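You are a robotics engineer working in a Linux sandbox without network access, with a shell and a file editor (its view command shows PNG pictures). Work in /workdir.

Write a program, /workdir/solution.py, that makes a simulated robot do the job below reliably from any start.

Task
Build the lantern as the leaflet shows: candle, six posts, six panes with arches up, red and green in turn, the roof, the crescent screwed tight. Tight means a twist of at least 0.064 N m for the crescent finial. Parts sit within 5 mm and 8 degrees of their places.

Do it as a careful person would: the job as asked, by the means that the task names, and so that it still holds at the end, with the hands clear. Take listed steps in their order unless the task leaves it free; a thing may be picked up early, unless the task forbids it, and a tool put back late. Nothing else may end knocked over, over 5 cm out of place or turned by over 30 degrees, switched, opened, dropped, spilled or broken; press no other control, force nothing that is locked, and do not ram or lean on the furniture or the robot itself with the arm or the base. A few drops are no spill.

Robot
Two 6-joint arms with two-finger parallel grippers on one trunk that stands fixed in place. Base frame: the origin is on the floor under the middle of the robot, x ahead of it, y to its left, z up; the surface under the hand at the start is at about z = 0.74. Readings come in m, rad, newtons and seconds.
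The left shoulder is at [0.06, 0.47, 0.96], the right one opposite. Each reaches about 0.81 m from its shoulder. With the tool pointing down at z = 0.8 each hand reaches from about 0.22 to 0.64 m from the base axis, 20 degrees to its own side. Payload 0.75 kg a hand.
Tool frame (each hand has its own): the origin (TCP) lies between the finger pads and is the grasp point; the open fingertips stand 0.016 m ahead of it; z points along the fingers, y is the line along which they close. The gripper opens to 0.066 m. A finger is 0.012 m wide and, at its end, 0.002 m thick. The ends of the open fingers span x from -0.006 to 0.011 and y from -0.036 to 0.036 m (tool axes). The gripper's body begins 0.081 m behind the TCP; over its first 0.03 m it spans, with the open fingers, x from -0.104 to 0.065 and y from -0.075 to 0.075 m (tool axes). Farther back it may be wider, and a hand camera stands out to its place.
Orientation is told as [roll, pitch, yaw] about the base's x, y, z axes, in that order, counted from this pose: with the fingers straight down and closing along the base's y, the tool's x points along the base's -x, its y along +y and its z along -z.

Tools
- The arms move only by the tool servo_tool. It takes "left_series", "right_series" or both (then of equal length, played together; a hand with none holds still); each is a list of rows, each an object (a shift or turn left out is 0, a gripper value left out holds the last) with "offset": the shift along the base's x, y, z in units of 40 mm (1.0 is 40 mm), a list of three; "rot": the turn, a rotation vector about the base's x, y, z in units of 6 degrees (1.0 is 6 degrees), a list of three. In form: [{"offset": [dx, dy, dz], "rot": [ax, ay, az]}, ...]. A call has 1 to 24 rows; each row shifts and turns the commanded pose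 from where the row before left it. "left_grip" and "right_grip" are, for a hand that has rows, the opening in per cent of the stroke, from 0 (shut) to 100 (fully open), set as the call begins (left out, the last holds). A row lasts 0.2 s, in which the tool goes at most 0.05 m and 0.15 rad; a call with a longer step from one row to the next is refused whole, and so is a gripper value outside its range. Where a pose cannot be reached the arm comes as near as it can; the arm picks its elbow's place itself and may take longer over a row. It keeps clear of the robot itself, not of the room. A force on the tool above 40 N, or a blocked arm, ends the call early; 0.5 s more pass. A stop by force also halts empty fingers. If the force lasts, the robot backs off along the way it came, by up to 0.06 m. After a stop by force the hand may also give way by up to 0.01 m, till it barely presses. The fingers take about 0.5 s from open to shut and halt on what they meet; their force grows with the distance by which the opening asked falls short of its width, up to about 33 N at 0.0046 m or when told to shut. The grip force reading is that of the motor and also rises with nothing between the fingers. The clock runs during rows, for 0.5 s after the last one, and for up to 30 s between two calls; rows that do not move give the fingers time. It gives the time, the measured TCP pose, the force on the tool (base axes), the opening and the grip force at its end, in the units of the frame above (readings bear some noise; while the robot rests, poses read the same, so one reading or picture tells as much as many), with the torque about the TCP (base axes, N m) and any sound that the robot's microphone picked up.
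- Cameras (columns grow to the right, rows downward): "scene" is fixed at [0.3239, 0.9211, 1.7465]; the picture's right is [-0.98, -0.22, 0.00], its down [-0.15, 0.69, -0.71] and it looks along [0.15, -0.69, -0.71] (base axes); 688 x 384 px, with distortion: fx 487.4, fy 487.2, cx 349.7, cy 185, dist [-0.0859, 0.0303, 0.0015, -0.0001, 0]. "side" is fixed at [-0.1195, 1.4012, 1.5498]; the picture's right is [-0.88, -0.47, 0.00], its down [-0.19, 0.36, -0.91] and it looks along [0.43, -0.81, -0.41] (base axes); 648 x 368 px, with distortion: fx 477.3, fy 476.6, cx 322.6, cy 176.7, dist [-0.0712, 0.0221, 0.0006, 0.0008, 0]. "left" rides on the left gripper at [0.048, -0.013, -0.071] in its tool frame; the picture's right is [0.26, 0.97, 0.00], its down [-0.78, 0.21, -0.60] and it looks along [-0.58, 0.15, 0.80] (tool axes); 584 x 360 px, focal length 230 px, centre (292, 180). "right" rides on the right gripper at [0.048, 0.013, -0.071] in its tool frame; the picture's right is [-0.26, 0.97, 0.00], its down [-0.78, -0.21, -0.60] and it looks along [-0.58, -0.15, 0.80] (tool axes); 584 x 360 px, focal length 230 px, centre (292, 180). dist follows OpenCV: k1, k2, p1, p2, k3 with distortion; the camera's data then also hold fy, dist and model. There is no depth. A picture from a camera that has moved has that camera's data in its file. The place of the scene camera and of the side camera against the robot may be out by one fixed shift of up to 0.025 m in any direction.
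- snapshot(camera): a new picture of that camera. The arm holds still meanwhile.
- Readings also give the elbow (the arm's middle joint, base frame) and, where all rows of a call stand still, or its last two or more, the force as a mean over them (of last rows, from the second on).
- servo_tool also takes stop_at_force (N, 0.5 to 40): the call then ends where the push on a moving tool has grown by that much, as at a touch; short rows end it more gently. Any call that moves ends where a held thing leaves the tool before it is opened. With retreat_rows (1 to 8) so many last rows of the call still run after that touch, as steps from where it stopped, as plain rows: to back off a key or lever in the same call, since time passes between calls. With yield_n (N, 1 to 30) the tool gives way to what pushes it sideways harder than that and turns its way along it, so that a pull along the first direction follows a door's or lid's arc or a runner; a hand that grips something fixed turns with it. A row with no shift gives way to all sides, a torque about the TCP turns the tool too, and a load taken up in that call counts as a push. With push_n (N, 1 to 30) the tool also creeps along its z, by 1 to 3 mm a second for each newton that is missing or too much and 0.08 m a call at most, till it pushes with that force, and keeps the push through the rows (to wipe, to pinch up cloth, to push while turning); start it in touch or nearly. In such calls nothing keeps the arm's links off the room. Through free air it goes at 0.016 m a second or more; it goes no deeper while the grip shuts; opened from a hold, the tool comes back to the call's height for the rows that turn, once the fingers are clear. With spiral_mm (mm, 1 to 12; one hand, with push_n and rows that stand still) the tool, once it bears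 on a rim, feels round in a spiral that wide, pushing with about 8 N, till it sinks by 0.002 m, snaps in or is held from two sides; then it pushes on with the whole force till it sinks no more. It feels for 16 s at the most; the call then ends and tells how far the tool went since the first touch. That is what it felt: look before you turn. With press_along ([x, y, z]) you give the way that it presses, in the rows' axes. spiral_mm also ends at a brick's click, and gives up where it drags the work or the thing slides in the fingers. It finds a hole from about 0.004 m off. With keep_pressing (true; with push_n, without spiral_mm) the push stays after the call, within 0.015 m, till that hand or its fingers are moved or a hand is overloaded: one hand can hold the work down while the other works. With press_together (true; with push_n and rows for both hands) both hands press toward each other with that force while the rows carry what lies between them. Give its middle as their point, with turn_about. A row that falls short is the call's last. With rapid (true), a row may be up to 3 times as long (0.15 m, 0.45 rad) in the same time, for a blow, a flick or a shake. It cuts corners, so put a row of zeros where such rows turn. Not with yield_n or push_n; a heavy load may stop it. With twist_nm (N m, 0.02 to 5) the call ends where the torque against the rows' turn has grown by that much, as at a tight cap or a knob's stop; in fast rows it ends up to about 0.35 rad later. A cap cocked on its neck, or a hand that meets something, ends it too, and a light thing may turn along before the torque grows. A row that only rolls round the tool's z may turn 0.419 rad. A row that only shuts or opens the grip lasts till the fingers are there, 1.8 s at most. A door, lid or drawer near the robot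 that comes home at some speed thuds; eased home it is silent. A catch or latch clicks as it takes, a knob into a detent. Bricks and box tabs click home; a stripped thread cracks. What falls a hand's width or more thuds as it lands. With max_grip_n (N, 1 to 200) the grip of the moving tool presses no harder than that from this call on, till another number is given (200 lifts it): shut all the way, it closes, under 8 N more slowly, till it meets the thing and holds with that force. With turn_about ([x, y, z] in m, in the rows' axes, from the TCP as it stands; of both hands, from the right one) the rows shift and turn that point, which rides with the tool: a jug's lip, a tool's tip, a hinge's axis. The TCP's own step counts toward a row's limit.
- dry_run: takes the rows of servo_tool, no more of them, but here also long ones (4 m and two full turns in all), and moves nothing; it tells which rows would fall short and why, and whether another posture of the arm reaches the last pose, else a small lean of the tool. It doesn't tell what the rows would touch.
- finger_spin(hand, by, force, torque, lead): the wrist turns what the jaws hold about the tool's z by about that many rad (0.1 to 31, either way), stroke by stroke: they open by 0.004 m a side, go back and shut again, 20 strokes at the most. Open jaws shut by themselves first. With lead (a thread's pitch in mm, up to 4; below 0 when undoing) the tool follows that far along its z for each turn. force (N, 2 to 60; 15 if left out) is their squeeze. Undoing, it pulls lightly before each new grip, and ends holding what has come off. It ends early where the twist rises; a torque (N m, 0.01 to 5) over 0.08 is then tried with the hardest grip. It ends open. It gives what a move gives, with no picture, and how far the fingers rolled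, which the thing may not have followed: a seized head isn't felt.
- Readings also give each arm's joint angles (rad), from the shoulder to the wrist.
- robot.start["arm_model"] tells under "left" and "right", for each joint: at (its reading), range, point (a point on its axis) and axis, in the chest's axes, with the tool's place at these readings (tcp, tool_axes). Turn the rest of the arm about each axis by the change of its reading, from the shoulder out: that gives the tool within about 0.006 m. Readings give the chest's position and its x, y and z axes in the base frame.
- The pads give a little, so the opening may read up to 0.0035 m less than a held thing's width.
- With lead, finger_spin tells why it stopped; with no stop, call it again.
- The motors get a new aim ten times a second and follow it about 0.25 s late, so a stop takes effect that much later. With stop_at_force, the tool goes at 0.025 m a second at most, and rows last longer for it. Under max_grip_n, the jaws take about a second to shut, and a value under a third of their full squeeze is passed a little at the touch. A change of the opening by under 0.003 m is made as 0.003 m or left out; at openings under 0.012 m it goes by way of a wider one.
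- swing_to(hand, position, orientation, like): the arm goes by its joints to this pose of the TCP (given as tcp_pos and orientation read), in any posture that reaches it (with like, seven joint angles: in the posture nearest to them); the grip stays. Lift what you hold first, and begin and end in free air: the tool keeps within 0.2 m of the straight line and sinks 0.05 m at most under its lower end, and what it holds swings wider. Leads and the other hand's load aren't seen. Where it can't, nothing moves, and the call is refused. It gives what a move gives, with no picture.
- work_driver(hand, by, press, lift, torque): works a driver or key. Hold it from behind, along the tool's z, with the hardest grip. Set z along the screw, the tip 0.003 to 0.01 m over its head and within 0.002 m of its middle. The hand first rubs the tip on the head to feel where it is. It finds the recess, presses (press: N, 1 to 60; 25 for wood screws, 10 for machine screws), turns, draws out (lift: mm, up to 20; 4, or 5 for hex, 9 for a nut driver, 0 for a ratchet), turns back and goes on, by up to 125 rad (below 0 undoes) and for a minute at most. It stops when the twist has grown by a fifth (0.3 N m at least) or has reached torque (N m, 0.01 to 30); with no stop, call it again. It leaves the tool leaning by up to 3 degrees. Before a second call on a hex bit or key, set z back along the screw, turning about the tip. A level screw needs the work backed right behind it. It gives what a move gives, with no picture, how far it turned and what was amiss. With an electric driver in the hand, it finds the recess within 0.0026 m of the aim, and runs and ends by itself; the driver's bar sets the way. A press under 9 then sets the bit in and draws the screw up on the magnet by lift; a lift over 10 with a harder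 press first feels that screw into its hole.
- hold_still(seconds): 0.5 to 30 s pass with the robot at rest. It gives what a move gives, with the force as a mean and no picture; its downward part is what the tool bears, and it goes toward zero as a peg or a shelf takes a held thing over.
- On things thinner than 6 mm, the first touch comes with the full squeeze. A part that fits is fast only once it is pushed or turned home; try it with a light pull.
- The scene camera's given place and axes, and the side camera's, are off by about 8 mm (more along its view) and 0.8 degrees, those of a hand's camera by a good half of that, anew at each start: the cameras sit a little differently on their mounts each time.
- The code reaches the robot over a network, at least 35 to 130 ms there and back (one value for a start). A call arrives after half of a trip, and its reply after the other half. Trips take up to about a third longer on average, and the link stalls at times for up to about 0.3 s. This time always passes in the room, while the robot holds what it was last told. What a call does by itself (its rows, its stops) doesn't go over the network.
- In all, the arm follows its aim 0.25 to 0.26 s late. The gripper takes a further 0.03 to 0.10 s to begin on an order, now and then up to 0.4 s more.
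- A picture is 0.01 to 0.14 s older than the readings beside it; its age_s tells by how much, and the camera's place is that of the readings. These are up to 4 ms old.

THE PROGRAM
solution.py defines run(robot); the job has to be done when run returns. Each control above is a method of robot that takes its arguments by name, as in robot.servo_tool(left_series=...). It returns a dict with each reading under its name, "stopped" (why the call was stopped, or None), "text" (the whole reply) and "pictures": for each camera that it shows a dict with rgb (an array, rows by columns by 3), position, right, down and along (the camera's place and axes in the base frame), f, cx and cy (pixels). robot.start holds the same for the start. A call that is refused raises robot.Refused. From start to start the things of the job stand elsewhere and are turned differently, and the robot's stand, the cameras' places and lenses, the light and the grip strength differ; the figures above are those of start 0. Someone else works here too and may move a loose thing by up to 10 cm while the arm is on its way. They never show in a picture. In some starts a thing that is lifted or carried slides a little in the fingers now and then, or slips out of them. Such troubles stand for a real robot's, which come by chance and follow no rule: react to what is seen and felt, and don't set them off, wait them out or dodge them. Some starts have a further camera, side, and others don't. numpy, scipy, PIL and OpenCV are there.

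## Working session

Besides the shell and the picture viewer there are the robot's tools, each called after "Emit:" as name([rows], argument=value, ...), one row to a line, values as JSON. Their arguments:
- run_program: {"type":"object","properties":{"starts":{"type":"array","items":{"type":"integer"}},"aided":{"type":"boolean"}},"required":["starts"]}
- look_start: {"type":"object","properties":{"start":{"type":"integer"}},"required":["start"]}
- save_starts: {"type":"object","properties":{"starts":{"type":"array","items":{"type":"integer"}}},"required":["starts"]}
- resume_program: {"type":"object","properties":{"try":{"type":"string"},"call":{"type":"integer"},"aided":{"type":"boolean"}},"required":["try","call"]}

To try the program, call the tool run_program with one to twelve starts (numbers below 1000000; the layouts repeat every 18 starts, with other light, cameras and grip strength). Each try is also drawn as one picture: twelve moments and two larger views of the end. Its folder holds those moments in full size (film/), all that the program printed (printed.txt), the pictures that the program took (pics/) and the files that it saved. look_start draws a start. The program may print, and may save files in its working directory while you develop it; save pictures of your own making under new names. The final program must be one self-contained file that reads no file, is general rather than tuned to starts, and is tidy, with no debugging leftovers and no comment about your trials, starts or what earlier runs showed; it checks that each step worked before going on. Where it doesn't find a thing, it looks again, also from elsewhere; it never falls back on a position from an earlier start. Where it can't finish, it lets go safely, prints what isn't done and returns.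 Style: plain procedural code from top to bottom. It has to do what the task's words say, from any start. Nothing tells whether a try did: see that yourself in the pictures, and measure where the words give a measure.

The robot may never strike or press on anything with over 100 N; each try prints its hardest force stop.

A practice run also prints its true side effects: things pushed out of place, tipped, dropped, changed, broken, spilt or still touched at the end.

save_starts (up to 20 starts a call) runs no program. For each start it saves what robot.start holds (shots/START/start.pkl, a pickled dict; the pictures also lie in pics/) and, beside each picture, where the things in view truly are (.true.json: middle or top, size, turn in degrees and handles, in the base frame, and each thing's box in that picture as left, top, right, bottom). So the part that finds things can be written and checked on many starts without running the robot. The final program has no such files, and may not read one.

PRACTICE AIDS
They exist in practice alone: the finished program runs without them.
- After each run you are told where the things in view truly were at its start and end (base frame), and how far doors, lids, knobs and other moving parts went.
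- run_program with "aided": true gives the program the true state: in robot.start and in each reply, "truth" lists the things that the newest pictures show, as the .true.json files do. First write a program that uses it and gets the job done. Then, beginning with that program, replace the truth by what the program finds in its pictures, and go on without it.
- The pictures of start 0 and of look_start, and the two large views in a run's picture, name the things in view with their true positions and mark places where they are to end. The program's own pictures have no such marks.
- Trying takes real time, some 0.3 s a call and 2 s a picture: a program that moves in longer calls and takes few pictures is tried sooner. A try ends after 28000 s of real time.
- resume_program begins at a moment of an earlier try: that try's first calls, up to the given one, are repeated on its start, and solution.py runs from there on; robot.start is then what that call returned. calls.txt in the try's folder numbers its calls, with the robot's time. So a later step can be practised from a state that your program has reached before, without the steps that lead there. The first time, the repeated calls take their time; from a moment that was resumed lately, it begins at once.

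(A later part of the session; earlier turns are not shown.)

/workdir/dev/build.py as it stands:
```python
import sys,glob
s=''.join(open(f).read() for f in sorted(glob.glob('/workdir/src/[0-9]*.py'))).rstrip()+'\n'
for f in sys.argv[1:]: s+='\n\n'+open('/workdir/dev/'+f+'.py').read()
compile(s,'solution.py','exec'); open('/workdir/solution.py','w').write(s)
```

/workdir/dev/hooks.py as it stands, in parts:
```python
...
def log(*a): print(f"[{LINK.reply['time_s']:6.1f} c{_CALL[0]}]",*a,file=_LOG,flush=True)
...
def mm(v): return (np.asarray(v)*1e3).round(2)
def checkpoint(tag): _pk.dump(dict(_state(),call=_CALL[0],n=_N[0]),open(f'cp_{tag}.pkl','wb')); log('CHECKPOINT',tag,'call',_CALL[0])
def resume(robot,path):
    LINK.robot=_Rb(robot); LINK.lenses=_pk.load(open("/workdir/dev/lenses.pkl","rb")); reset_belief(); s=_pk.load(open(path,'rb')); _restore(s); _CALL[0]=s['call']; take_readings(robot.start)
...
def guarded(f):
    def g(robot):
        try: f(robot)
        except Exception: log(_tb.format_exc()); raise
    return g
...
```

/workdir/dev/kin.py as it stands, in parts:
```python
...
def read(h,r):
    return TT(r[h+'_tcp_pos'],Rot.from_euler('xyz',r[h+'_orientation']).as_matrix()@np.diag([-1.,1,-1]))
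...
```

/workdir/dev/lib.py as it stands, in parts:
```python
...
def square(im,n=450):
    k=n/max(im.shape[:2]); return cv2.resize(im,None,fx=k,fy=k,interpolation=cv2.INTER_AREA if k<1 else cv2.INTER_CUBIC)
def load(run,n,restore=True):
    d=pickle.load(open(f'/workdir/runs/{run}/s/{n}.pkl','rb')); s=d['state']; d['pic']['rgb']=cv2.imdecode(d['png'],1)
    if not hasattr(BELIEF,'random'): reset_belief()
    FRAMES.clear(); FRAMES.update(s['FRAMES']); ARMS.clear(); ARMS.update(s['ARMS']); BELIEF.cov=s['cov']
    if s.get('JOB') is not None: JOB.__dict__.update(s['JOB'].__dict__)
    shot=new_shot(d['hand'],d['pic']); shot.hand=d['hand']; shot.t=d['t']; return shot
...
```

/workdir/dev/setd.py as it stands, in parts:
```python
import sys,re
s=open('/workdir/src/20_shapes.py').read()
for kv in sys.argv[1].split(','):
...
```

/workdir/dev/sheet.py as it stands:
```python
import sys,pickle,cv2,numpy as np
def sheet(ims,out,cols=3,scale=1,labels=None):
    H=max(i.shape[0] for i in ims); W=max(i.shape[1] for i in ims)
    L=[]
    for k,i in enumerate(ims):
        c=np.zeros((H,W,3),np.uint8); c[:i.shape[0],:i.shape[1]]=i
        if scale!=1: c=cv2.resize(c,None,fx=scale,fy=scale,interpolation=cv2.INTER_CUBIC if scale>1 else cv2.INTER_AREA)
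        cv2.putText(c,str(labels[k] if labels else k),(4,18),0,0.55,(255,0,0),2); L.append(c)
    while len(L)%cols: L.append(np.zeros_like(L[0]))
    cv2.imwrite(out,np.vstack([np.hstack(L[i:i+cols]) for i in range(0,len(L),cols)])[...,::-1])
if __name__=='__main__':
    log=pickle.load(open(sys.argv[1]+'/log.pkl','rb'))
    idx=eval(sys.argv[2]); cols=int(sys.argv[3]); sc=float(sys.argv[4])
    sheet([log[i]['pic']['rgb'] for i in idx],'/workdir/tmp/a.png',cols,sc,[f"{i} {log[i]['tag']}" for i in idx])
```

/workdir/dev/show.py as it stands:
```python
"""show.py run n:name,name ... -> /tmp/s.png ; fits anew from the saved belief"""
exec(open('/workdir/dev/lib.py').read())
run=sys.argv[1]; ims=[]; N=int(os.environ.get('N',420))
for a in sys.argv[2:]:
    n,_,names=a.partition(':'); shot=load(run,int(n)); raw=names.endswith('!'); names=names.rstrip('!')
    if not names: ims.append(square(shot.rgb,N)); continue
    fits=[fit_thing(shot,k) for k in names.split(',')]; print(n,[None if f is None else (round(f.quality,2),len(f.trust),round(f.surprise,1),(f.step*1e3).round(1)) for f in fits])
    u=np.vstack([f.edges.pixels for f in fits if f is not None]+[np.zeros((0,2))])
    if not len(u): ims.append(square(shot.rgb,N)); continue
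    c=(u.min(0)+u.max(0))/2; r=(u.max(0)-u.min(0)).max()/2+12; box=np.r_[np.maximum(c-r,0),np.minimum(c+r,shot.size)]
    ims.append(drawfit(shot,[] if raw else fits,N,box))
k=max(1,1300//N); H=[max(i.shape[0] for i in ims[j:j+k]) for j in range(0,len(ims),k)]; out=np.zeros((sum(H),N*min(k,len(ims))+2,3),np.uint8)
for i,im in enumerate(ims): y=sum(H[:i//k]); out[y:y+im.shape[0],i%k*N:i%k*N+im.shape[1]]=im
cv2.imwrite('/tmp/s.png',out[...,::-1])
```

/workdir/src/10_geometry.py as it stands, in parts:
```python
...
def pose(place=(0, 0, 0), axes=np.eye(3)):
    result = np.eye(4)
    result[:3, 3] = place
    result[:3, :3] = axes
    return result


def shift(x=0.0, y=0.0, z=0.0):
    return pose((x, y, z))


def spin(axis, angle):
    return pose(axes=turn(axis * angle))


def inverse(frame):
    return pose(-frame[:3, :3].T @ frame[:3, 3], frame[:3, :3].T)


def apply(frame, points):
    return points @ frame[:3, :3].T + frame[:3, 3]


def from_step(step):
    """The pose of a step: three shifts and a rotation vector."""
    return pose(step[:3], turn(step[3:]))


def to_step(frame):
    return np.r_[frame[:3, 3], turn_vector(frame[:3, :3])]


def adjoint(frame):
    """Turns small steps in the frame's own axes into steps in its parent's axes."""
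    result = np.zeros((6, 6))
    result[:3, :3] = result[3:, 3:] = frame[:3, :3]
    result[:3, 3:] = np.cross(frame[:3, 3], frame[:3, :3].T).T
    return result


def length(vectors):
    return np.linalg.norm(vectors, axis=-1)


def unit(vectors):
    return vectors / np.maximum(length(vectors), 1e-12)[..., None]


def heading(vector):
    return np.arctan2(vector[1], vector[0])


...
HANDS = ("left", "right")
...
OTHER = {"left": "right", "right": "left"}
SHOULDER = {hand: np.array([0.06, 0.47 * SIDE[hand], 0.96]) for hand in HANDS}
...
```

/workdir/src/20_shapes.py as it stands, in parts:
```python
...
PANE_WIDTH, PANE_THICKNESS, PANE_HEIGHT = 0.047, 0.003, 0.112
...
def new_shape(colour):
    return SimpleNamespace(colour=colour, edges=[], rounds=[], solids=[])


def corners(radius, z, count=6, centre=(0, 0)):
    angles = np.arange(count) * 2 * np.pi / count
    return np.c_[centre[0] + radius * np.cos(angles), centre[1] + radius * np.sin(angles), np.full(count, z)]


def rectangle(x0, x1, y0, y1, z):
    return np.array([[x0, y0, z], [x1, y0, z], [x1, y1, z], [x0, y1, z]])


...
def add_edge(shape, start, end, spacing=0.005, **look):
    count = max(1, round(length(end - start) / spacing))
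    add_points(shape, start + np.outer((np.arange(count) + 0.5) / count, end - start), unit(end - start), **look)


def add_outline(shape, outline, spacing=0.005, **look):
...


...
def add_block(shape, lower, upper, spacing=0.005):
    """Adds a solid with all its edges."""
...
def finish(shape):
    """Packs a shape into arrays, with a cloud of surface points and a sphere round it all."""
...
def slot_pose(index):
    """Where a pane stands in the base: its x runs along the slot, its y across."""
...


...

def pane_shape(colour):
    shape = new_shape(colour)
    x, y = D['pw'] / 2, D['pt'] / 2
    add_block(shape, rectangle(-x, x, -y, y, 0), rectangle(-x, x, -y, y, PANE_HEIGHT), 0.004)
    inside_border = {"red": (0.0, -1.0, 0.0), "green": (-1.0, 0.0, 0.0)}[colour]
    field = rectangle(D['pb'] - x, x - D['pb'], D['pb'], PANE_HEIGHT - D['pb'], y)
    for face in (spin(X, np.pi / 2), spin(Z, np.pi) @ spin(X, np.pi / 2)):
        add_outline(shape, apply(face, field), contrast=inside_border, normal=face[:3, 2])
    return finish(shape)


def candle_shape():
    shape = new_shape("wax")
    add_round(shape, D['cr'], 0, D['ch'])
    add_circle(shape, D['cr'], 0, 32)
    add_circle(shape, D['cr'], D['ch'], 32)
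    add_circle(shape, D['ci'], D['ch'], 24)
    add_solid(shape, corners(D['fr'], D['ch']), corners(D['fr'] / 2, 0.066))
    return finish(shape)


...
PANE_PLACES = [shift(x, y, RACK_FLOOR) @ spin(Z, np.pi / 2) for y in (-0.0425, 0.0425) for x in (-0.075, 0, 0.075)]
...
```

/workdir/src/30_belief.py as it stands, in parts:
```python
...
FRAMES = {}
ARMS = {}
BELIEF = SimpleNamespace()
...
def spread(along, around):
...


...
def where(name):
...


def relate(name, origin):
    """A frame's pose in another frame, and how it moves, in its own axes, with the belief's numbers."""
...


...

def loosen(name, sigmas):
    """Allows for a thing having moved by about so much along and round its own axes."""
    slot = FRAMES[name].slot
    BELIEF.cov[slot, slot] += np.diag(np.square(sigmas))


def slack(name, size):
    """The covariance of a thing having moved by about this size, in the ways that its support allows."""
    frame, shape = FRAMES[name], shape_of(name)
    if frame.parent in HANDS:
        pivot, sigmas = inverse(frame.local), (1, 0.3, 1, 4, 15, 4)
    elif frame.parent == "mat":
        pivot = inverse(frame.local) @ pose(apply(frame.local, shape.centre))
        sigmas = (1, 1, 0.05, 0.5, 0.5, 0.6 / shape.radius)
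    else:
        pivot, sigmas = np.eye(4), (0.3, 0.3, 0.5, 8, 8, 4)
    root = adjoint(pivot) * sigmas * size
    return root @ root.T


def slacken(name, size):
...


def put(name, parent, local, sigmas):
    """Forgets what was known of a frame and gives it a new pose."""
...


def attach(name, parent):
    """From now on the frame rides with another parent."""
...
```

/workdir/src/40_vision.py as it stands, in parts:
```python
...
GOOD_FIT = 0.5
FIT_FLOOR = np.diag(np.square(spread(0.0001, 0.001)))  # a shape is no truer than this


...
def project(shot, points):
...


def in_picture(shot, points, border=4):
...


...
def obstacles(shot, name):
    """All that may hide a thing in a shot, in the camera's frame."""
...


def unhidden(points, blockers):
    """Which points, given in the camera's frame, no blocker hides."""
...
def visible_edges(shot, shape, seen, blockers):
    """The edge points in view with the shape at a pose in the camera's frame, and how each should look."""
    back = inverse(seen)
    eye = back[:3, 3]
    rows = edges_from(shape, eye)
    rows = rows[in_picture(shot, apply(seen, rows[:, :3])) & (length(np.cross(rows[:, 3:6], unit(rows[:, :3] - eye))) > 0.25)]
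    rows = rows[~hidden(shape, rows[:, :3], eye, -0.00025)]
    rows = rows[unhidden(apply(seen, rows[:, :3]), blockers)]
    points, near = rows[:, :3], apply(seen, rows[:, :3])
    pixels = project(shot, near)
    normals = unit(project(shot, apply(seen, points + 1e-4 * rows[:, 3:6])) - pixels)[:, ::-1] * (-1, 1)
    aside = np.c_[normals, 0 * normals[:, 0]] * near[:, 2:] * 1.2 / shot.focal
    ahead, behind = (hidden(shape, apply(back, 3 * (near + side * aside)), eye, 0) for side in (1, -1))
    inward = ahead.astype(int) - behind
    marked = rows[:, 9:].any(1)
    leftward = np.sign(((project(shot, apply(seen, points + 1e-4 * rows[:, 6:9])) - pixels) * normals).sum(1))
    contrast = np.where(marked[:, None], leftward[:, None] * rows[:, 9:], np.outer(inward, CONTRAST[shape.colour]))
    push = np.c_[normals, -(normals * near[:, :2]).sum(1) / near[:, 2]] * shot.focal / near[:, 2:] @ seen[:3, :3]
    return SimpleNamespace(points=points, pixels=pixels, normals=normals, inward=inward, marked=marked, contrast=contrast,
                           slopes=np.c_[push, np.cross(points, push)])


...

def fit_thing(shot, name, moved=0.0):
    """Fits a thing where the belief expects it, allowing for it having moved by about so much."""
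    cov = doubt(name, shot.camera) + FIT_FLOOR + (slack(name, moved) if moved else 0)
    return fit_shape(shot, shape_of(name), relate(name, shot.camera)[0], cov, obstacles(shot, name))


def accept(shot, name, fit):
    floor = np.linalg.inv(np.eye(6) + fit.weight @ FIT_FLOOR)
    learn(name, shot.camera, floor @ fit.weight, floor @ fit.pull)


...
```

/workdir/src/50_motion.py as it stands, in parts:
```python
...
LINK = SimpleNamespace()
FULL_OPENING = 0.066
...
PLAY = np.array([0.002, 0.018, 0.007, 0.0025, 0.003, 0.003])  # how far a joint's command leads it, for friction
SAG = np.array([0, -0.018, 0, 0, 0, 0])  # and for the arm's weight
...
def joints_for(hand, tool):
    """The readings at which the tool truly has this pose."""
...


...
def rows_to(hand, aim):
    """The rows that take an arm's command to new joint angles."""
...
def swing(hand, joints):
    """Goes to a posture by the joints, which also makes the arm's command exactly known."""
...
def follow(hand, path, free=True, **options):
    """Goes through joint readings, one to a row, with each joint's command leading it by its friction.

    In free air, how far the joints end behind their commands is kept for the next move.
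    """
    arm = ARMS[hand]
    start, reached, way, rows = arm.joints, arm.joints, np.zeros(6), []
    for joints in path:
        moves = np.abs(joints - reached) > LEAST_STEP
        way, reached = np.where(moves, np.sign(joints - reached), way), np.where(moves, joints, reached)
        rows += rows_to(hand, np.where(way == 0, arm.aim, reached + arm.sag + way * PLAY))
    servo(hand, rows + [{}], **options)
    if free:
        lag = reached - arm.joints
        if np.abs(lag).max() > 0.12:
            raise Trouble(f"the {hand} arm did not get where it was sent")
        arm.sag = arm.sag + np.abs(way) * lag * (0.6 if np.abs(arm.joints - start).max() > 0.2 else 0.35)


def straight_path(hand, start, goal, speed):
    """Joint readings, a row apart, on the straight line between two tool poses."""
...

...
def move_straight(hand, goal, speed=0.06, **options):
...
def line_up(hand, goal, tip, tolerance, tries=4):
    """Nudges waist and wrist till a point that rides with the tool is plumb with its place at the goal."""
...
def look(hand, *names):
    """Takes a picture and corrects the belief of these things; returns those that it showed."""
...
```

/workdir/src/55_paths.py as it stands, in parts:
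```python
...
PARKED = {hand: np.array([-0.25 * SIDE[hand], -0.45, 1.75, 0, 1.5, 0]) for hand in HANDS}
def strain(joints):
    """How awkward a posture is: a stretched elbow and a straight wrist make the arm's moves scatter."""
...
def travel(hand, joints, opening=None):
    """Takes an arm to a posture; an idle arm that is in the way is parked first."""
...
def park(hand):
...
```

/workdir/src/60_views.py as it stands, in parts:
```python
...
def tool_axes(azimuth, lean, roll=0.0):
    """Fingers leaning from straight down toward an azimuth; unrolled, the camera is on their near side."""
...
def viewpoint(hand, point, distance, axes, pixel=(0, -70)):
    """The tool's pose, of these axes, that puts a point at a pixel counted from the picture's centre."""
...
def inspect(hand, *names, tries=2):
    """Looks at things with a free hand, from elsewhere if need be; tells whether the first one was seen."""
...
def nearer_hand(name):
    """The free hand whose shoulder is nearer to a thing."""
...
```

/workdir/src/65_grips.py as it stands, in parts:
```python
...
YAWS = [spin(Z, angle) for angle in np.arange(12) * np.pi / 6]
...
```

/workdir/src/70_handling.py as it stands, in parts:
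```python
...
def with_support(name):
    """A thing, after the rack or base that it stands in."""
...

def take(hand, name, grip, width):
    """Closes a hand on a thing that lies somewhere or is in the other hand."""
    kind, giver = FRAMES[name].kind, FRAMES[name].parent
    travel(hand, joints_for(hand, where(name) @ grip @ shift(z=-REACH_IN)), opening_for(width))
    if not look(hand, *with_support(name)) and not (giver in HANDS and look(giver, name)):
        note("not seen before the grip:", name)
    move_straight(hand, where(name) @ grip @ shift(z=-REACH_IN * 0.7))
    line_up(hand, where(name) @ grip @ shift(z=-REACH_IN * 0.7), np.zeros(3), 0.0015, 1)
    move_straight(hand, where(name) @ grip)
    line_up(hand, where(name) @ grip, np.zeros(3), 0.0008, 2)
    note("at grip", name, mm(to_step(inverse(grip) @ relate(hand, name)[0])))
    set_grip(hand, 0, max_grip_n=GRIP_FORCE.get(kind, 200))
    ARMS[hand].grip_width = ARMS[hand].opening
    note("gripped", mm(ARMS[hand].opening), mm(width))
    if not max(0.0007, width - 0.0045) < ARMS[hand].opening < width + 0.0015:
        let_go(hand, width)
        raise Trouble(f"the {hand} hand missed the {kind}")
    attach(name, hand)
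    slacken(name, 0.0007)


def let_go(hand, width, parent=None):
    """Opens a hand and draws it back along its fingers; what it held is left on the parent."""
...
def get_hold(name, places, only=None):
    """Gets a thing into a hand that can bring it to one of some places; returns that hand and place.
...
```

View /tmp/s.png

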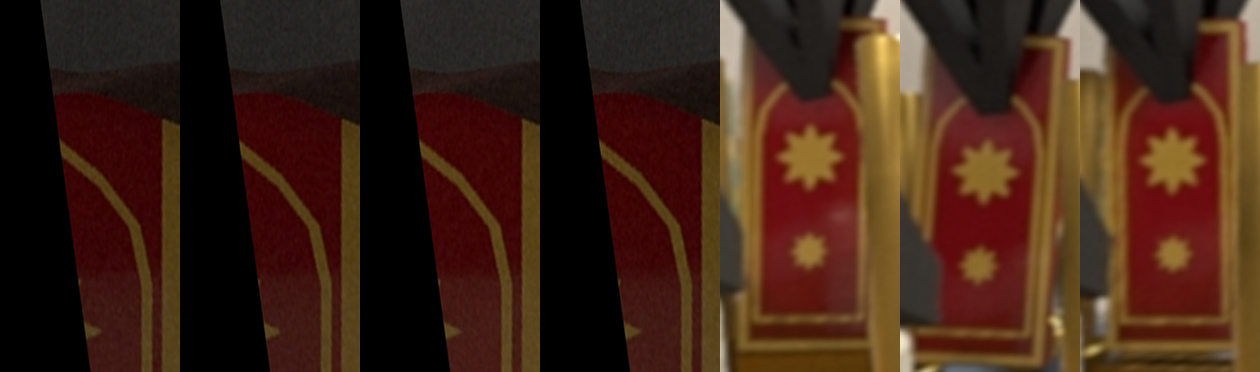

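```bash
cd /workdir; cat > dev/t21.py <<'EOF'
exec(open('/workdir/dev/lib.py').read())
R=[]
for f in glob.glob(f'runs/*/s/*.pkl'):
        n=int(os.path.basename(f)[:-4]); run=f.split('/')[1]
        try: shot=load(run,n)
        except Exception as e: continue
        for k in FRAMES:
            if k.startswith('pane ') and k!='pane rack':
                T=relate(k,shot.camera)[0]; c=apply(T,Z*.056); P=apply(T,np.array([[.02,0,.02],[-.02,0,.02],[.02,0,.1],[-.02,0,.1],[0,0,.06]]))
                if in_picture(shot,P).all() and unhidden(P,obstacles(shot,k)).sum()>=4: R.append((round(abs(T[:3,1]@c)/length(c)/c[2],2),run,n,k,shot.hand))
R.sort(reverse=True); ims=[]; seen=set()
for v,run,n,k,h in R:
    if (run,k,h) in seen: continue
    shot=load(run,n); f=fit_thing(shot,k)
    if f is None or f.quality<.7: continue
    seen.add((run,k,h)); T=f.seen; s=-np.sign(T[:3,1]@T[:3,3]); print(v,run,n,k,h,f.quality)
    x,z=np.meshgrid(np.arange(-27,27,1/4)/1e3,np.arange(115,-3,-1/4)/1e3); u=project(shot,apply(T,np.stack([x,0*x+s*.0015,z],-1))).astype(np.float32)
    ims.append(cv2.remap(shot.rgb,u[...,0],u[...,1],cv2.INTER_CUBIC))
    if len(ims)==6: break
cv2.imwrite('/tmp/s.png',np.hstack(ims)[...,::-1])
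EOF
python3 dev/t21.py
```

```text
4.37 018_start3 2 pane 5 right 0.8757939194479532
3.77 018_start3 3 pane 4 right 0.8478620957162968
3.27 014_start3 3 pane 5 right 0.8638236548928377
3.21 015_start3 4 pane 5 right 0.871699274455412
3.18 018_start3 1 pane 0 right 0.8378910369723819
2.97 015_start3 4 pane 3 right 0.8791524539084851
```

View /tmp/s.png

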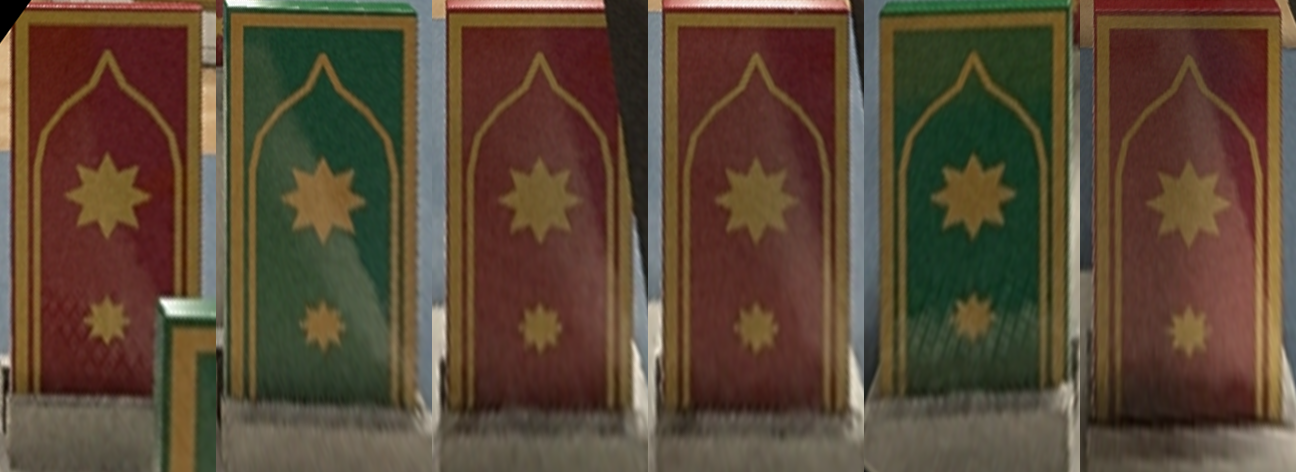

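```bash
cd /workdir; python3 - <<'EOF'
import re
p='src/20_shapes.py'; s=open(p).read()
a=s.index('def pane_shape'); b=s.index('def candle_shape')
s=s[:a]+'''def star(radius, height):
    return corners(1, 0, 16) * np.tile([radius, 0.56 * radius], 8)[:, None] + Y * height


def pane_shape(colour):
    """The pane's x runs along its width; both faces show two stars under an arch, in gold."""
    shape = new_shape(colour)
    x, y = PANE_WIDTH / 2, PANE_THICKNESS / 2
    add_block(shape, rectangle(-x, x, -y, y, 0), rectangle(-x, x, -y, y, PANE_HEIGHT))
    gold = np.array({"red": (0.0, 1.0, 0.0), "green": (1.0, 0.0, 0.0)}[colour])
    half = np.array([[16.55, 12.1, 0], [16.55, 72, 0], [15.3, 79.9, 0], [10.8, 86.6, 0], [3, 92.1, 0], [0, 98.6, 0]]) / 1000
    arch = np.vstack([half, half[-2::-1] * (-1, 1, 1)])
    frame = np.array([[19.6, 84, 0], [19.6, 108, 0], [-19.6, 108, 0], [-19.6, 84, 0]]) / 1000
    for face in (spin(X, np.pi / 2) @ shift(z=y), spin(Z, np.pi) @ spin(X, np.pi / 2) @ shift(z=y)):
        for outline, contrast in ((star(0.0108, 0.065), gold), (star(0.0061, 0.0336), gold), (arch, -gold)):
            add_outline(shape, apply(face, outline), contrast=contrast, normal=face[:3, 2])
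        for start, end in zip(frame, frame[1:]):
            add_edge(shape, apply(face, start), apply(face, end), contrast=-gold, normal=face[:3, 2])
    return finish(shape)


'''+s[b:]
open(p,'w').write(s)
p='src/40_vision.py'; s=open(p).read()
s=s.replace('''    rows = rows[in_picture(shot, apply(seen, rows[:, :3])) & (length(np.cross(rows[:, 3:6], unit(rows[:, :3] - eye))) > 0.25)]
''','''    rays = unit(rows[:, :3] - eye)
    grazing = rows[:, 9:].any(1) & (np.abs((np.cross(rows[:, 3:6], rows[:, 6:9]) * rays).sum(1)) < 0.3)
    rows = rows[in_picture(shot, apply(seen, rows[:, :3])) & (length(np.cross(rows[:, 3:6], rays)) > 0.25) & ~grazing]
''')
open(p,'w').write(s)
p='src/30_belief.py'; s=open(p).read()
s=s.replace("pivot, sigmas = inverse(frame.local), (1, 0.3, 1, 4, 15, 4)","pivot, sigmas = inverse(frame.local), (1, 0.03, 1, 0.3, 15, 0.3)")
s=s.replace('''def loosen(name, sigmas):
    """Allows for a thing having moved by about so much along and round its own axes."""
    slot = FRAMES[name].slot
    BELIEF.cov[slot, slot] += np.diag(np.square(sigmas))
''','''def loosen(name, sigmas, pivot=np.eye(4)):
    """Allows for a thing having moved by about so much along and round the axes of a pose in its frame."""
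    slot, root = FRAMES[name].slot, adjoint(pivot) * sigmas
    BELIEF.cov[slot, slot] += root @ root.T
''')
open(p,'w').write(s)
p='src/50_motion.py'; s=open(p).read()
s=s.replace('''        rows += rows_to(hand, np.where(way == 0, arm.aim, reached + arm.sag + way * PLAY))
''','''        lead = np.where(way == 0, np.clip(arm.aim - reached - arm.sag, -PLAY, PLAY), way * PLAY)
        rows += rows_to(hand, reached + arm.sag + lead)
''')
open(p,'w').write(s)
p='src/70_handling.py'; s=open(p).read()
s=s.replace('''    attach(name, hand)
    slacken(name, 0.0007)


def let_go''','''    pinch(hand, name, grip)


def let_go''')
s=s.replace('''def take(hand''','''def pinch(hand, name, grip):
    """From now on the thing rides with the hand, whose pads have drawn it into the plane between them."""
    slip = to_step(relate(name, hand)[0] @ grip) * (1, 0, 1, 0, 1, 0)
    put(name, hand, from_step(slip) @ inverse(grip), spread(0, (0, 0, 0.02)))
    loosen(name, (0.001, 0.0003, 0.001, 0.006, 0.015, 0.006), grip)


def take(hand''')
open(p,'w').write(s)
EOF
N=430 python3 dev/show.py 019_start3 "2:pane 3" "3:pane 3" "4:pane 3"
cat > dev/e8.py <<'EOF'
def find(n):
    slacken(n,.001); L=with_support(n)[::-1]; log('find',n,inspect(nearer_hand(n),*L))
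def rel(n,goal): return mm(to_step(inverse(goal)@relate(n,'base')[0]))
def run(robot):
    resume(robot,'/workdir/runs/018_start3/cp_h.pkl'); n='pane 3'; h='right'; o='left'; A=ARMS[h]; L=['base',n]
    goal=min([slot_pose(0)@s for s in YAWS[::6]],key=lambda g:length(to_step(inverse(g)@relate(n,'base')[0])))
    look(o,*L); look(h,*L)
    for s,tilt,dx,dy,dz in ((1,.06,0,0,0),(-1,.06,0,0,0),(1,0,0,0,0),(-1,0,0,0,0),(1,.06,.002,0,0),(-1,.06,-.002,0,0),(1,.06,0,0,.002),(-1,.06,0,0,-.002)):
        T=lambda y,z,t=tilt:where('base')@goal@shift(dx,s*y+dy,z+dz)@spin(X,s*t)@inverse(FRAMES[n].local)
        move_straight(h,T(.019,.031)); move_straight(h,T(.012,.024)); look(o,*L); look(h,*L)
        line_up(h,T(.012,.024),FRAMES[n].local[:3,3],.001,2); log('HOVER',s,tilt,mm([dx,dy,dz]),rel(n,goal),'inhand',mm(to_step(FRAMES[n].local))[:3])
        follow(h,straight_path(h,where(h),T(.003,.014),.025),free=False); last=T(.003,.014); log('   diag',rel(n,goal),LINK.reply[h+'_ft_force'])
        for y in np.arange(.001,-.014,-.002):
            nxt=T(y,.0105); follow(h,straight_path(h,last,nxt,.008),free=False); last=nxt; r=rel(n,goal); log('   ',mm(y),r,LINK.reply[h+'_ft_force'])
            if r[2]<12.5 or s*r[1]<-3.5: break
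        if r[2]<12.5:
            for z in (.009,.004):
                nxt=T(s*r[1]/1e3,z,0); follow(h,straight_path(h,last,nxt,.01),free=False); last=nxt; log('    down',mm(z),rel(n,goal),LINK.reply[h+'_ft_force'])
        slacken(n,.0005); look(o,*L); look(h,*L); log('  SEEN',rel(n,goal)); move_straight(h,shift(z=.028-rel(n,goal)[2]/1e3)@where(h),.04); slacken(n,.0005); look(o,*L)
run=guarded(run)
EOF
python3 dev/build.py hooks e8
```

```text
2 [(np.float64(0.74), 42, np.float64(0.4), array([ 0. , -0.1, -0. , -0.3, -0. ,  0.3]))]
3 [(np.float64(0.74), 108, np.float64(1.6), array([-0.2, -0.2, -0.5,  0.9, -0.1,  1.8]))]
4 [(np.float64(0.72), 106, np.float64(2.2), array([-0.6, -0.9, -0.1, -2.2,  0.5,  4.7]))]
```

View /tmp/s.png

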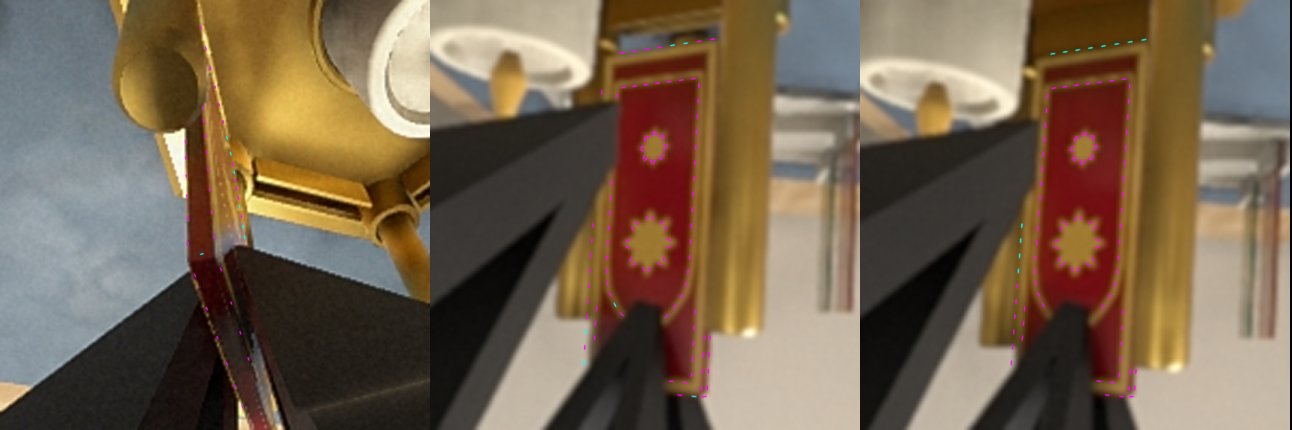

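Emit:
resume_program(try="018_start3", call=249)

```text
start 3: the program ran to its end; ended at 407 s after 127 calls; force stops 0; side effects: lantern pane0 is still touched; picture: runs/020_start3/film.png
truly, at the start (base frame, m): lantern base middle [0.483, -0.008, 0.768], turned -91.0 degrees; battery candle middle [0.309, 0.048, 0.785], turned 37.0 degrees; brass post middle [0.312, 0.284, 0.817], turned -91.0 degrees; red pane middle [0.339, -0.203, 0.816], turned -91.0 degrees; brass post middle [0.311, 0.224, 0.817], turned -91.0 degrees; green pane middle [0.414, -0.204, 0.816], turned -91.0 degrees; brass post middle [0.31, 0.164, 0.817], turned -91.0 degrees; red pane middle [0.489, -0.205, 0.816], turned -91.0 degrees; brass post middle [0.372, 0.284, 0.817], turned -91.0 degrees; green pane middle [0.338, -0.288, 0.816], turned -91.0 degrees; brass post middle [0.371, 0.224, 0.817], turned -91.0 degrees; red pane middle [0.413, -0.289, 0.816], turned -91.0 degrees; brass post middle [0.37, 0.164, 0.817], turned -91.0 degrees; green pane middle [0.488, -0.29, 0.816], turned -91.0 degrees; lantern roof middle [0.544, 0.173, 0.796], turned -180.0 degrees; crescent finial middle [0.412, -0.135, 0.761], turned 14.0 degrees
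truly, at the end (base frame, m): lantern base middle [0.37, 0.008, 0.768], turned -88.0 degrees; battery candle middle [0.369, 0.009, 0.799], turned 40.0 degrees; brass post middle [0.368, 0.076, 0.821], turned -124.0 degrees; red pane middle [0.401, -0.042, 0.845], turned -149.0 degrees; brass post middle [0.31, 0.04, 0.821], turned -124.0 degrees; green pane middle [0.413, -0.204, 0.816], turned -91.0 degrees; brass post middle [0.313, -0.028, 0.821], turned -125.0 degrees; red pane middle [0.488, -0.205, 0.816], turned -91.0 degrees; brass post middle [0.428, 0.044, 0.821], turned -124.0 degrees; green pane middle [0.336, -0.288, 0.816], turned -91.0 degrees; brass post middle [0.431, -0.023, 0.821], turned -124.0 degrees; red pane middle [0.412, -0.289, 0.816], turned -91.0 degrees; brass post middle [0.373, -0.06, 0.821], turned -125.0 degrees; green pane middle [0.487, -0.29, 0.816], turned -91.0 degrees; lantern roof middle [0.542, 0.173, 0.796], turned -180.0 degrees; crescent finial middle [0.41, -0.134, 0.761], turned 14.0 degrees
```

```bash
cd /workdir; grep -v shot runs/020_start3/log.txt | cut -c15- | tr -s ' '; grep -c MOVED runs/020_start3/log.txt
```

```text
HOVER 1 0.06 [0. 0. 0.] [-0.14 12.93 22.89 61.63 -1.23 0.22] inhand [21.94 -0.04 98.48]
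 diag [ 0.79 3.97 15.87 61.2 0.85 1.07] [1.4, 2.9, 3.9]
 1.0 [ 1.86 4.28 14.52 65.26 -5.95 2.94] [4.5, 8.5, 13.7]
 -1.0 [ 1.17 0.22 13.57 61.11 -2.99 5.12] [8.5, 9.8, -0.8]
 -3.0 [ 1.01 -0.49 12.89 64.9 -0.93 3.74] [8.3, 11.3, -0.1]
 -5.0 [-0.13 -1.03 11.57 62.93 1.05 3.34] [9.1, 14.5, -1.8]
 down 9.0 [ 1.71 -0.37 10.29 2.76 -0.59 -2.32] [-9.2, -12.8, -1.0]
 down 4.0 [ 1.56 -0.13 5.9 0.9 -1.58 -0.67] [2.0, 2.0, 3.8]
 SEEN [-2.04 -0.24 5.64 0.17 33.11 1.25]
HOVER -1 0.06 [0. 0. 0.] [ 0.27 -12.47 24.96 -58.56 -6.08 -1.23] inhand [22.78 -0.29 98.23]
 diag [ -0.16 -2.14 16.09 -58.33 0.44 -3.1 ] [-9.0, -12.5, 1.3]
 1.0 [ 0.79 -0.4 12.31 -58.12 -3.57 -0.26] [0.7, 1.0, 3.5]
 down 9.0 [-0.89 0.6 7.58 -2.51 3.19 0.25] [10.5, 14.2, -2.8]
 down 4.0 [-0.76 0.12 3.39 -0.41 -1.7 0.57] [-1.1, -1.2, 1.7]
 SEEN [-1.25 -0.34 3.09 -1.37 -0.58 1.67]
HOVER 1 0 [0. 0. 0.] [-0.36 11.28 23.59 -4.91 -4.43 1.19] inhand [22.3 -0.24 98.37]
 diag [ 0.61 3.3 16.25 -1.41 -2.21 1.81] [1.2, 2.1, 3.6]
 1.0 [ 1.82 3.39 14.86 1.58 -5.09 2.32] [2.6, 4.3, 9.2]
 -1.0 [ 1.53 3.06 14.66 5.32 -4. 6.01] [8.6, 12.0, -1.1]
 -3.0 [ 1.51 1.39 14.55 5.41 -4.91 1.01] [8.8, 13.7, 2.4]
 -5.0 [ 1.22 -1.91 13.22 3.42 -4.88 -1.38] [7.2, 12.4, -0.8]
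 -7.0 [ 1.23 -2.18 13.13 5.42 -6.79 -1.03] [6.7, 13.4, -0.3]
 -9.0 [ 1.21 -2.99 13.23 6.44 -8.71 -1.86] [8.3, 15.0, 1.4]
 -11.0 [ 1.3 -3.88 13.22 10.15 -6.65 -0.17] [4.5, 11.2, -2.2]
 SEEN [ 4.18 -4. 16.82 10.93 -42.37 1.41]
HOVER -1 0 [0. 0. 0.] [ 1.08 -11.21 26.71 -2.18 -1.74 -2.02] inhand [22.44 -0.23 98.2 ]
 diag [-0.44 -3.98 15.13 -0.13 4.87 -3.53] [0.9, -0.9, 6.2]
 1.0 [ 0.54 -3.16 14.95 -2.79 -1.04 -4.08] [-4.4, -6.8, 6.3]
 -1.0 [ 0.5 0.82 12.36 3.86 3.26 -0.79] [-5.3, -7.0, 0.7]
 down 9.0 [ 1.12 0.27 10.97 1.99 -0.72 0.84] [-0.6, -1.1, 2.0]
 down 4.0 [ 1.62 0.22 6.07 1.96 -0.6 0.86] [1.3, 2.2, 4.2]
 SEEN [0.33 0.13 5.51 0.94 3.78 1.07]
HOVER 1 0.06 [2. 0. 0.] [ 1.08 11.69 23.55 58.36 1.63 1.87] inhand [23. -0.2 98.02]
 diag [ 1.29 4.2 14.74 61.83 -0.07 1.58] [5.1, 7.7, 10.8]
 1.0 [ 2.24 4.31 14.67 64.72 -4.89 5.25] [3.5, 5.7, 12.6]
 -1.0 [ 1.27 1.16 14.53 63.64 -0.98 -0.06] [-1.0, -0.8, -3.1]
 -3.0 [ 1.52 -0.96 12.73 64.46 -1.9 1.13] [10.5, 13.9, -0.6]
 -5.0 [ 1.33 -1.53 11.45 67.21 -1.75 4.65] [8.8, 13.6, 0.3]
 down 9.0 [ 1.7 -0.71 10.01 5.01 -1.79 -1.35] [-9.5, -11.9, -0.3]
 down 4.0 [ 1.57 -0.84 5.72 4.14 -4.74 0.46] [1.7, 2.1, 4.2]
 SEEN [ 0.52 -0.79 5.17 5.1 4.24 1.6 ]
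HOVER -1 0.06 [-2. 0. 0.] [ -2.4 -12.34 27.4 -63.67 -3.51 2.26] inhand [23.36 -0.23 98.13]
 diag [ -0.96 -4.07 16.52 -59.39 -4.83 0.92] [-7.1, -11.5, 1.3]
 1.0 [ -0.19 -1.98 14.73 -58.24 -7.73 2. ] [-7.3, -10.2, 3.1]
 -1.0 [ -0.46 0.74 12.64 -61.19 -1.2 -6.41] [-9.2, -13.0, -1.4]
 -3.0 [ -0.02 1.45 13.57 -65.32 -0.69 2.78] [-8.0, -14.6, 0.0]
 -5.0 [ 0.59 1.81 13.47 -64.94 -4.18 -6.33] [-0.5, -3.5, 3.0]
 -7.0 [ 0.45 2.37 13.27 -65.15 -2.45 -0.3 ] [-7.8, -14.9, -0.8]
 -9.0 [ 0.95 3.33 13.19 -69.11 -0.43 -1.04] [0.5, -3.0, 4.2]
 -11.0 [ 1.26 4.07 13.19 -67.12 -2.45 1.26] [-6.4, -13.5, -0.9]
 SEEN [-12.84 3.48 10.97 -69.24 143.33 -3.48]
HOVER 1 0.06 [0. 0. 2.] [-0.46 12.41 25.6 60.96 3.54 -3.9 ] inhand [23.69 -0.23 97.89]
 diag [ 0.1 3.44 16.87 61.52 1.78 -3.72] [10.3, 13.5, -2.4]
 1.0 [-0.21 1.06 14.16 61.46 1.81 -5.73] [9.8, 13.1, -1.3]
 -1.0 [ 0.12 -0.61 13.16 63.31 -0.12 -5.31] [8.4, 11.7, -0.5]
 -3.0 [ 0.07 -1.06 13.17 64.97 0.1 4.01] [9.9, 14.2, -2.1]
 -5.0 [-0.21 -1.96 13.56 64.88 2.11 3.95] [1.8, 4.7, -5.3]
 -7.0 [ 0.35 -2.71 13.79 66.98 -4.83 0.55] [9.5, 14.0, -0.5]
 -9.0 [-1.21 -4.45 14.57 66.78 0.24 2.37] [4.8, 8.9, -2.7]
 SEEN [ 8.37 -4.95 18.77 68.2 -100.39 0.7 ]
HOVER -1 0.06 [ 0. 0. -2.] [ 1.41 -11.04 20.16 -54.97 -3.53 -3.22] inhand [22.72 -0.31 98.21]
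 diag [ 1.31 -2.14 14.25 -57.47 -3.39 -3.81] [-6.8, -10.1, 2.5]
 1.0 [ 3.01 -0.26 14.13 -60.97 -13.72 3.04] [5.5, 8.1, 13.4]
 -1.0 [ 0.95 0.77 10.6 -59.53 0.48 -1.11] [-8.6, -13.8, -0.8]
 down 9.0 [ 0.7 0.5 7.57 -2.81 -2.55 -2.24] [10.9, 13.9, -2.7]
 down 4.0 [ 0.32 0.49 3.3 2.08 -5.49 -1.31] [2.7, 2.3, 4.1]
 SEEN [-0.64 0.33 3.33 1.28 0.65 -1.77]
6
```

```bash
cd /workdir; python3 - <<'EOF'
p='src/40_vision.py'; s=open(p).read()
s=s.replace('''FIT_FLOOR = np.diag(np.square(spread(0.0001, 0.001)))  # a shape is no truer than this
''','')
s=s.replace('''def fit_thing(''','''def fit_floor(name):
    """The covariance that no fit gets below: a shape is only so true, and a held thing gives in the pads."""
    frame = FRAMES[name]
    give = adjoint(inverse(frame.local)) * (0, 0.0002, 0, 0.006, 0, 0.006) * (frame.parent in HANDS)
    return np.diag(np.square(spread(0.0001, 0.001))) + give @ give.T


def fit_thing(''')
s=s.replace('+ FIT_FLOOR +','+ fit_floor(name) +').replace('fit.weight @ FIT_FLOOR','fit.weight @ fit_floor(name)')
open(p,'w').write(s)
EOF
cat > dev/e9.py <<'EOF'
def find(n):
    slacken(n,.001); L=with_support(n)[::-1]; log('find',n,inspect(nearer_hand(n),*L))
def rel(n,goal): return mm(to_step(inverse(goal)@relate(n,'base')[0]))
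def run(robot):
    resume(robot,'/workdir/runs/012_start3/cp_d.pkl'); ARMS['right'].sag=SAG.copy()
    swing('right',PARKED['right']); park('left')
    put('pane rack','mat',inverse(where('mat'))@shift(.4115,-.2465,where('mat')[2,3])@spin(Z,np.radians(-1)),spread((.001,.001,0),(0,0,.01)))
    for i,p in enumerate(PANE_PLACES): put(f'pane {i}','pane rack',p,spread((.0005,.0005,.0002),(.025,.005,.02)))
    n='roof'; seat=shift(z=.12); f0=LINK.reply['left_ft_force']
    h,goal=get_hold(n,[where('base')@seat]); o=OTHER[h]; log(h,ARMS[h].joints,f0,LINK.reply[h+'_ft_force'],mm(ARMS[h].sag)); checkpoint('r')
    G=inverse(FRAMES[n].local); P=pose((.47,.14,1.03),goal[:3,:3]); travel(h,joints_for(h,P@G)); look(h,n); log(mm(ARMS[h].sag),mm(to_step(G@FRAMES[n].local)))
    c=where(n)[:3,3]
    for lean,d,da in ((1.7,.2,0),(1.9,.17,.1),(1.5,.2,.2)):
        T=viewpoint(o,c,d,tool_axes(heading(c-SHOULDER[o])+da,lean),(0,-60)); q=joints_for(o,T); log(q,T[:3,3],strain(q))
        try: travel(o,q,FULL_OPENING); look(o,n)
        except Trouble as e: log(e)
run=guarded(run)
EOF
python3 dev/build.py hooks e9
```

```text
(no output)
```

Emit:
resume_program(try="012_start3", call=231)

```text
start 3: the program ran to its end; ended at 303 s after 24 calls; force stops 0; side effects: lantern roof is still touched; picture: runs/021_start3/film.png
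truly, at the start (base frame, m): lantern base middle [0.483, -0.008, 0.768], turned -91.0 degrees; battery candle middle [0.309, 0.048, 0.785], turned 37.0 degrees; brass post middle [0.312, 0.284, 0.817], turned -91.0 degrees; red pane middle [0.339, -0.203, 0.816], turned -91.0 degrees; brass post middle [0.311, 0.224, 0.817], turned -91.0 degrees; green pane middle [0.414, -0.204, 0.816], turned -91.0 degrees; brass post middle [0.31, 0.164, 0.817], turned -91.0 degrees; red pane middle [0.489, -0.205, 0.816], turned -91.0 degrees; brass post middle [0.372, 0.284, 0.817], turned -91.0 degrees; green pane middle [0.338, -0.288, 0.816], turned -91.0 degrees; brass post middle [0.371, 0.224, 0.817], turned -91.0 degrees; red pane middle [0.413, -0.289, 0.816], turned -91.0 degrees; brass post middle [0.37, 0.164, 0.817], turned -91.0 degrees; green pane middle [0.488, -0.29, 0.816], turned -91.0 degrees; lantern roof middle [0.544, 0.173, 0.796], turned -180.0 degrees; crescent finial middle [0.412, -0.135, 0.761], turned 14.0 degrees
truly, at the end (base frame, m): lantern base middle [0.37, 0.008, 0.768], turned -88.0 degrees; battery candle middle [0.369, 0.009, 0.799], turned 40.0 degrees; brass post middle [0.368, 0.076, 0.821], turned -124.0 degrees; red pane middle [0.337, -0.203, 0.816], turned -91.0 degrees; brass post middle [0.31, 0.04, 0.821], turned -124.0 degrees; green pane middle [0.412, -0.204, 0.816], turned -91.0 degrees; brass post middle [0.313, -0.028, 0.821], turned -125.0 degrees; red pane middle [0.488, -0.205, 0.816], turned -91.0 degrees; brass post middle [0.428, 0.044, 0.821], turned -124.0 degrees; green pane middle [0.336, -0.288, 0.816], turned -91.0 degrees; brass post middle [0.43, -0.023, 0.821], turned -124.0 degrees; red pane middle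 [0.411, -0.289, 0.816], turned -91.0 degrees; brass post middle [0.373, -0.06, 0.821], turned -125.0 degrees; green pane middle [0.487, -0.29, 0.816], turned -91.0 degrees; lantern roof middle [0.471, 0.142, 1.079], turned 153.0 degrees; crescent finial middle [0.41, -0.134, 0.761], turned 14.0 degrees
```

```bash
cd /workdir; cat runs/021_start3/log.txt | cut -c8- | tr -s ' '
```

```text
 c233] endings roof {'left': [(np.float64(0.08), 11), (np.float64(0.11), 2), (np.float64(0.23), 10)], 'right': [(np.float64(0.08), 11), (np.float64(0.11), 2), (np.float64(0.19), 10)]}
 c235] shot 1 left roof 0.64/348/s1.2
 c235] find roof True
 c235] pick roof left lean 0.4 [ 0.3 -0.18 80.04] [-0.56 0.64 1.46 0.04 0.63 -0.08]
 c237] shot 2 left roof 0.72/304/s0.7
 c241] at grip roof [ 0.62 0.18 0.3 -5.5 11.42 -4.72]
 c242] gripped 24.9 25.2
 c244] shot 3 left roof 0.68/242/s0.7
 c244] left [-0.56 0.61 1.43 0.04 0.72 -0.09] [6.4, -1.7, 5.4] [-0.6, -0.6, -9.2] [ -4.19 -27.25 -5.76 13.82 -0.52 -16.47]
 c244] CHECKPOINT r call 244
 c246] shot 4 left roof 0.61/243/s0.9
 c246] [ -6.75 -34.15 4.08 9.62 -6.02 -11.37] [ 0.06 -0. -0.08 -0.55 -1.43 -0.53]
 c246] [ 1. 0.6 1.77 -3.11 0.95 3.09] [0.4 0.05 0.99] inf
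 c249] shot 5 right roof 0.80/120/s2.6
 c249] [ 0.93 0.8 1.55 2.99 1.13 -3.05] [0.43 0.07 0.98] inf
 c253] shot 6 right roof 0.78/113/s2.4
 c253] [ 0.85 0.46 1.75 2.57 0.66 -2.72] [0.42 0.03 1.01] inf
 c255] shot 7 right roof 0.76/162/s2.1
```

```bash
cd /workdir; N=640 python3 dev/show.py 021_start3 5 6 "7:roof" "3:roof"
```

```text
7 [(np.float64(0.76), 162, np.float64(2.1), array([ 1.2, -0.4,  0. , -0.8,  1.8,  3.8]))]
3 [(np.float64(0.68), 242, np.float64(0.7), array([-0.3,  0.2, -0.3,  4.5,  2.4, -5.2]))]
```

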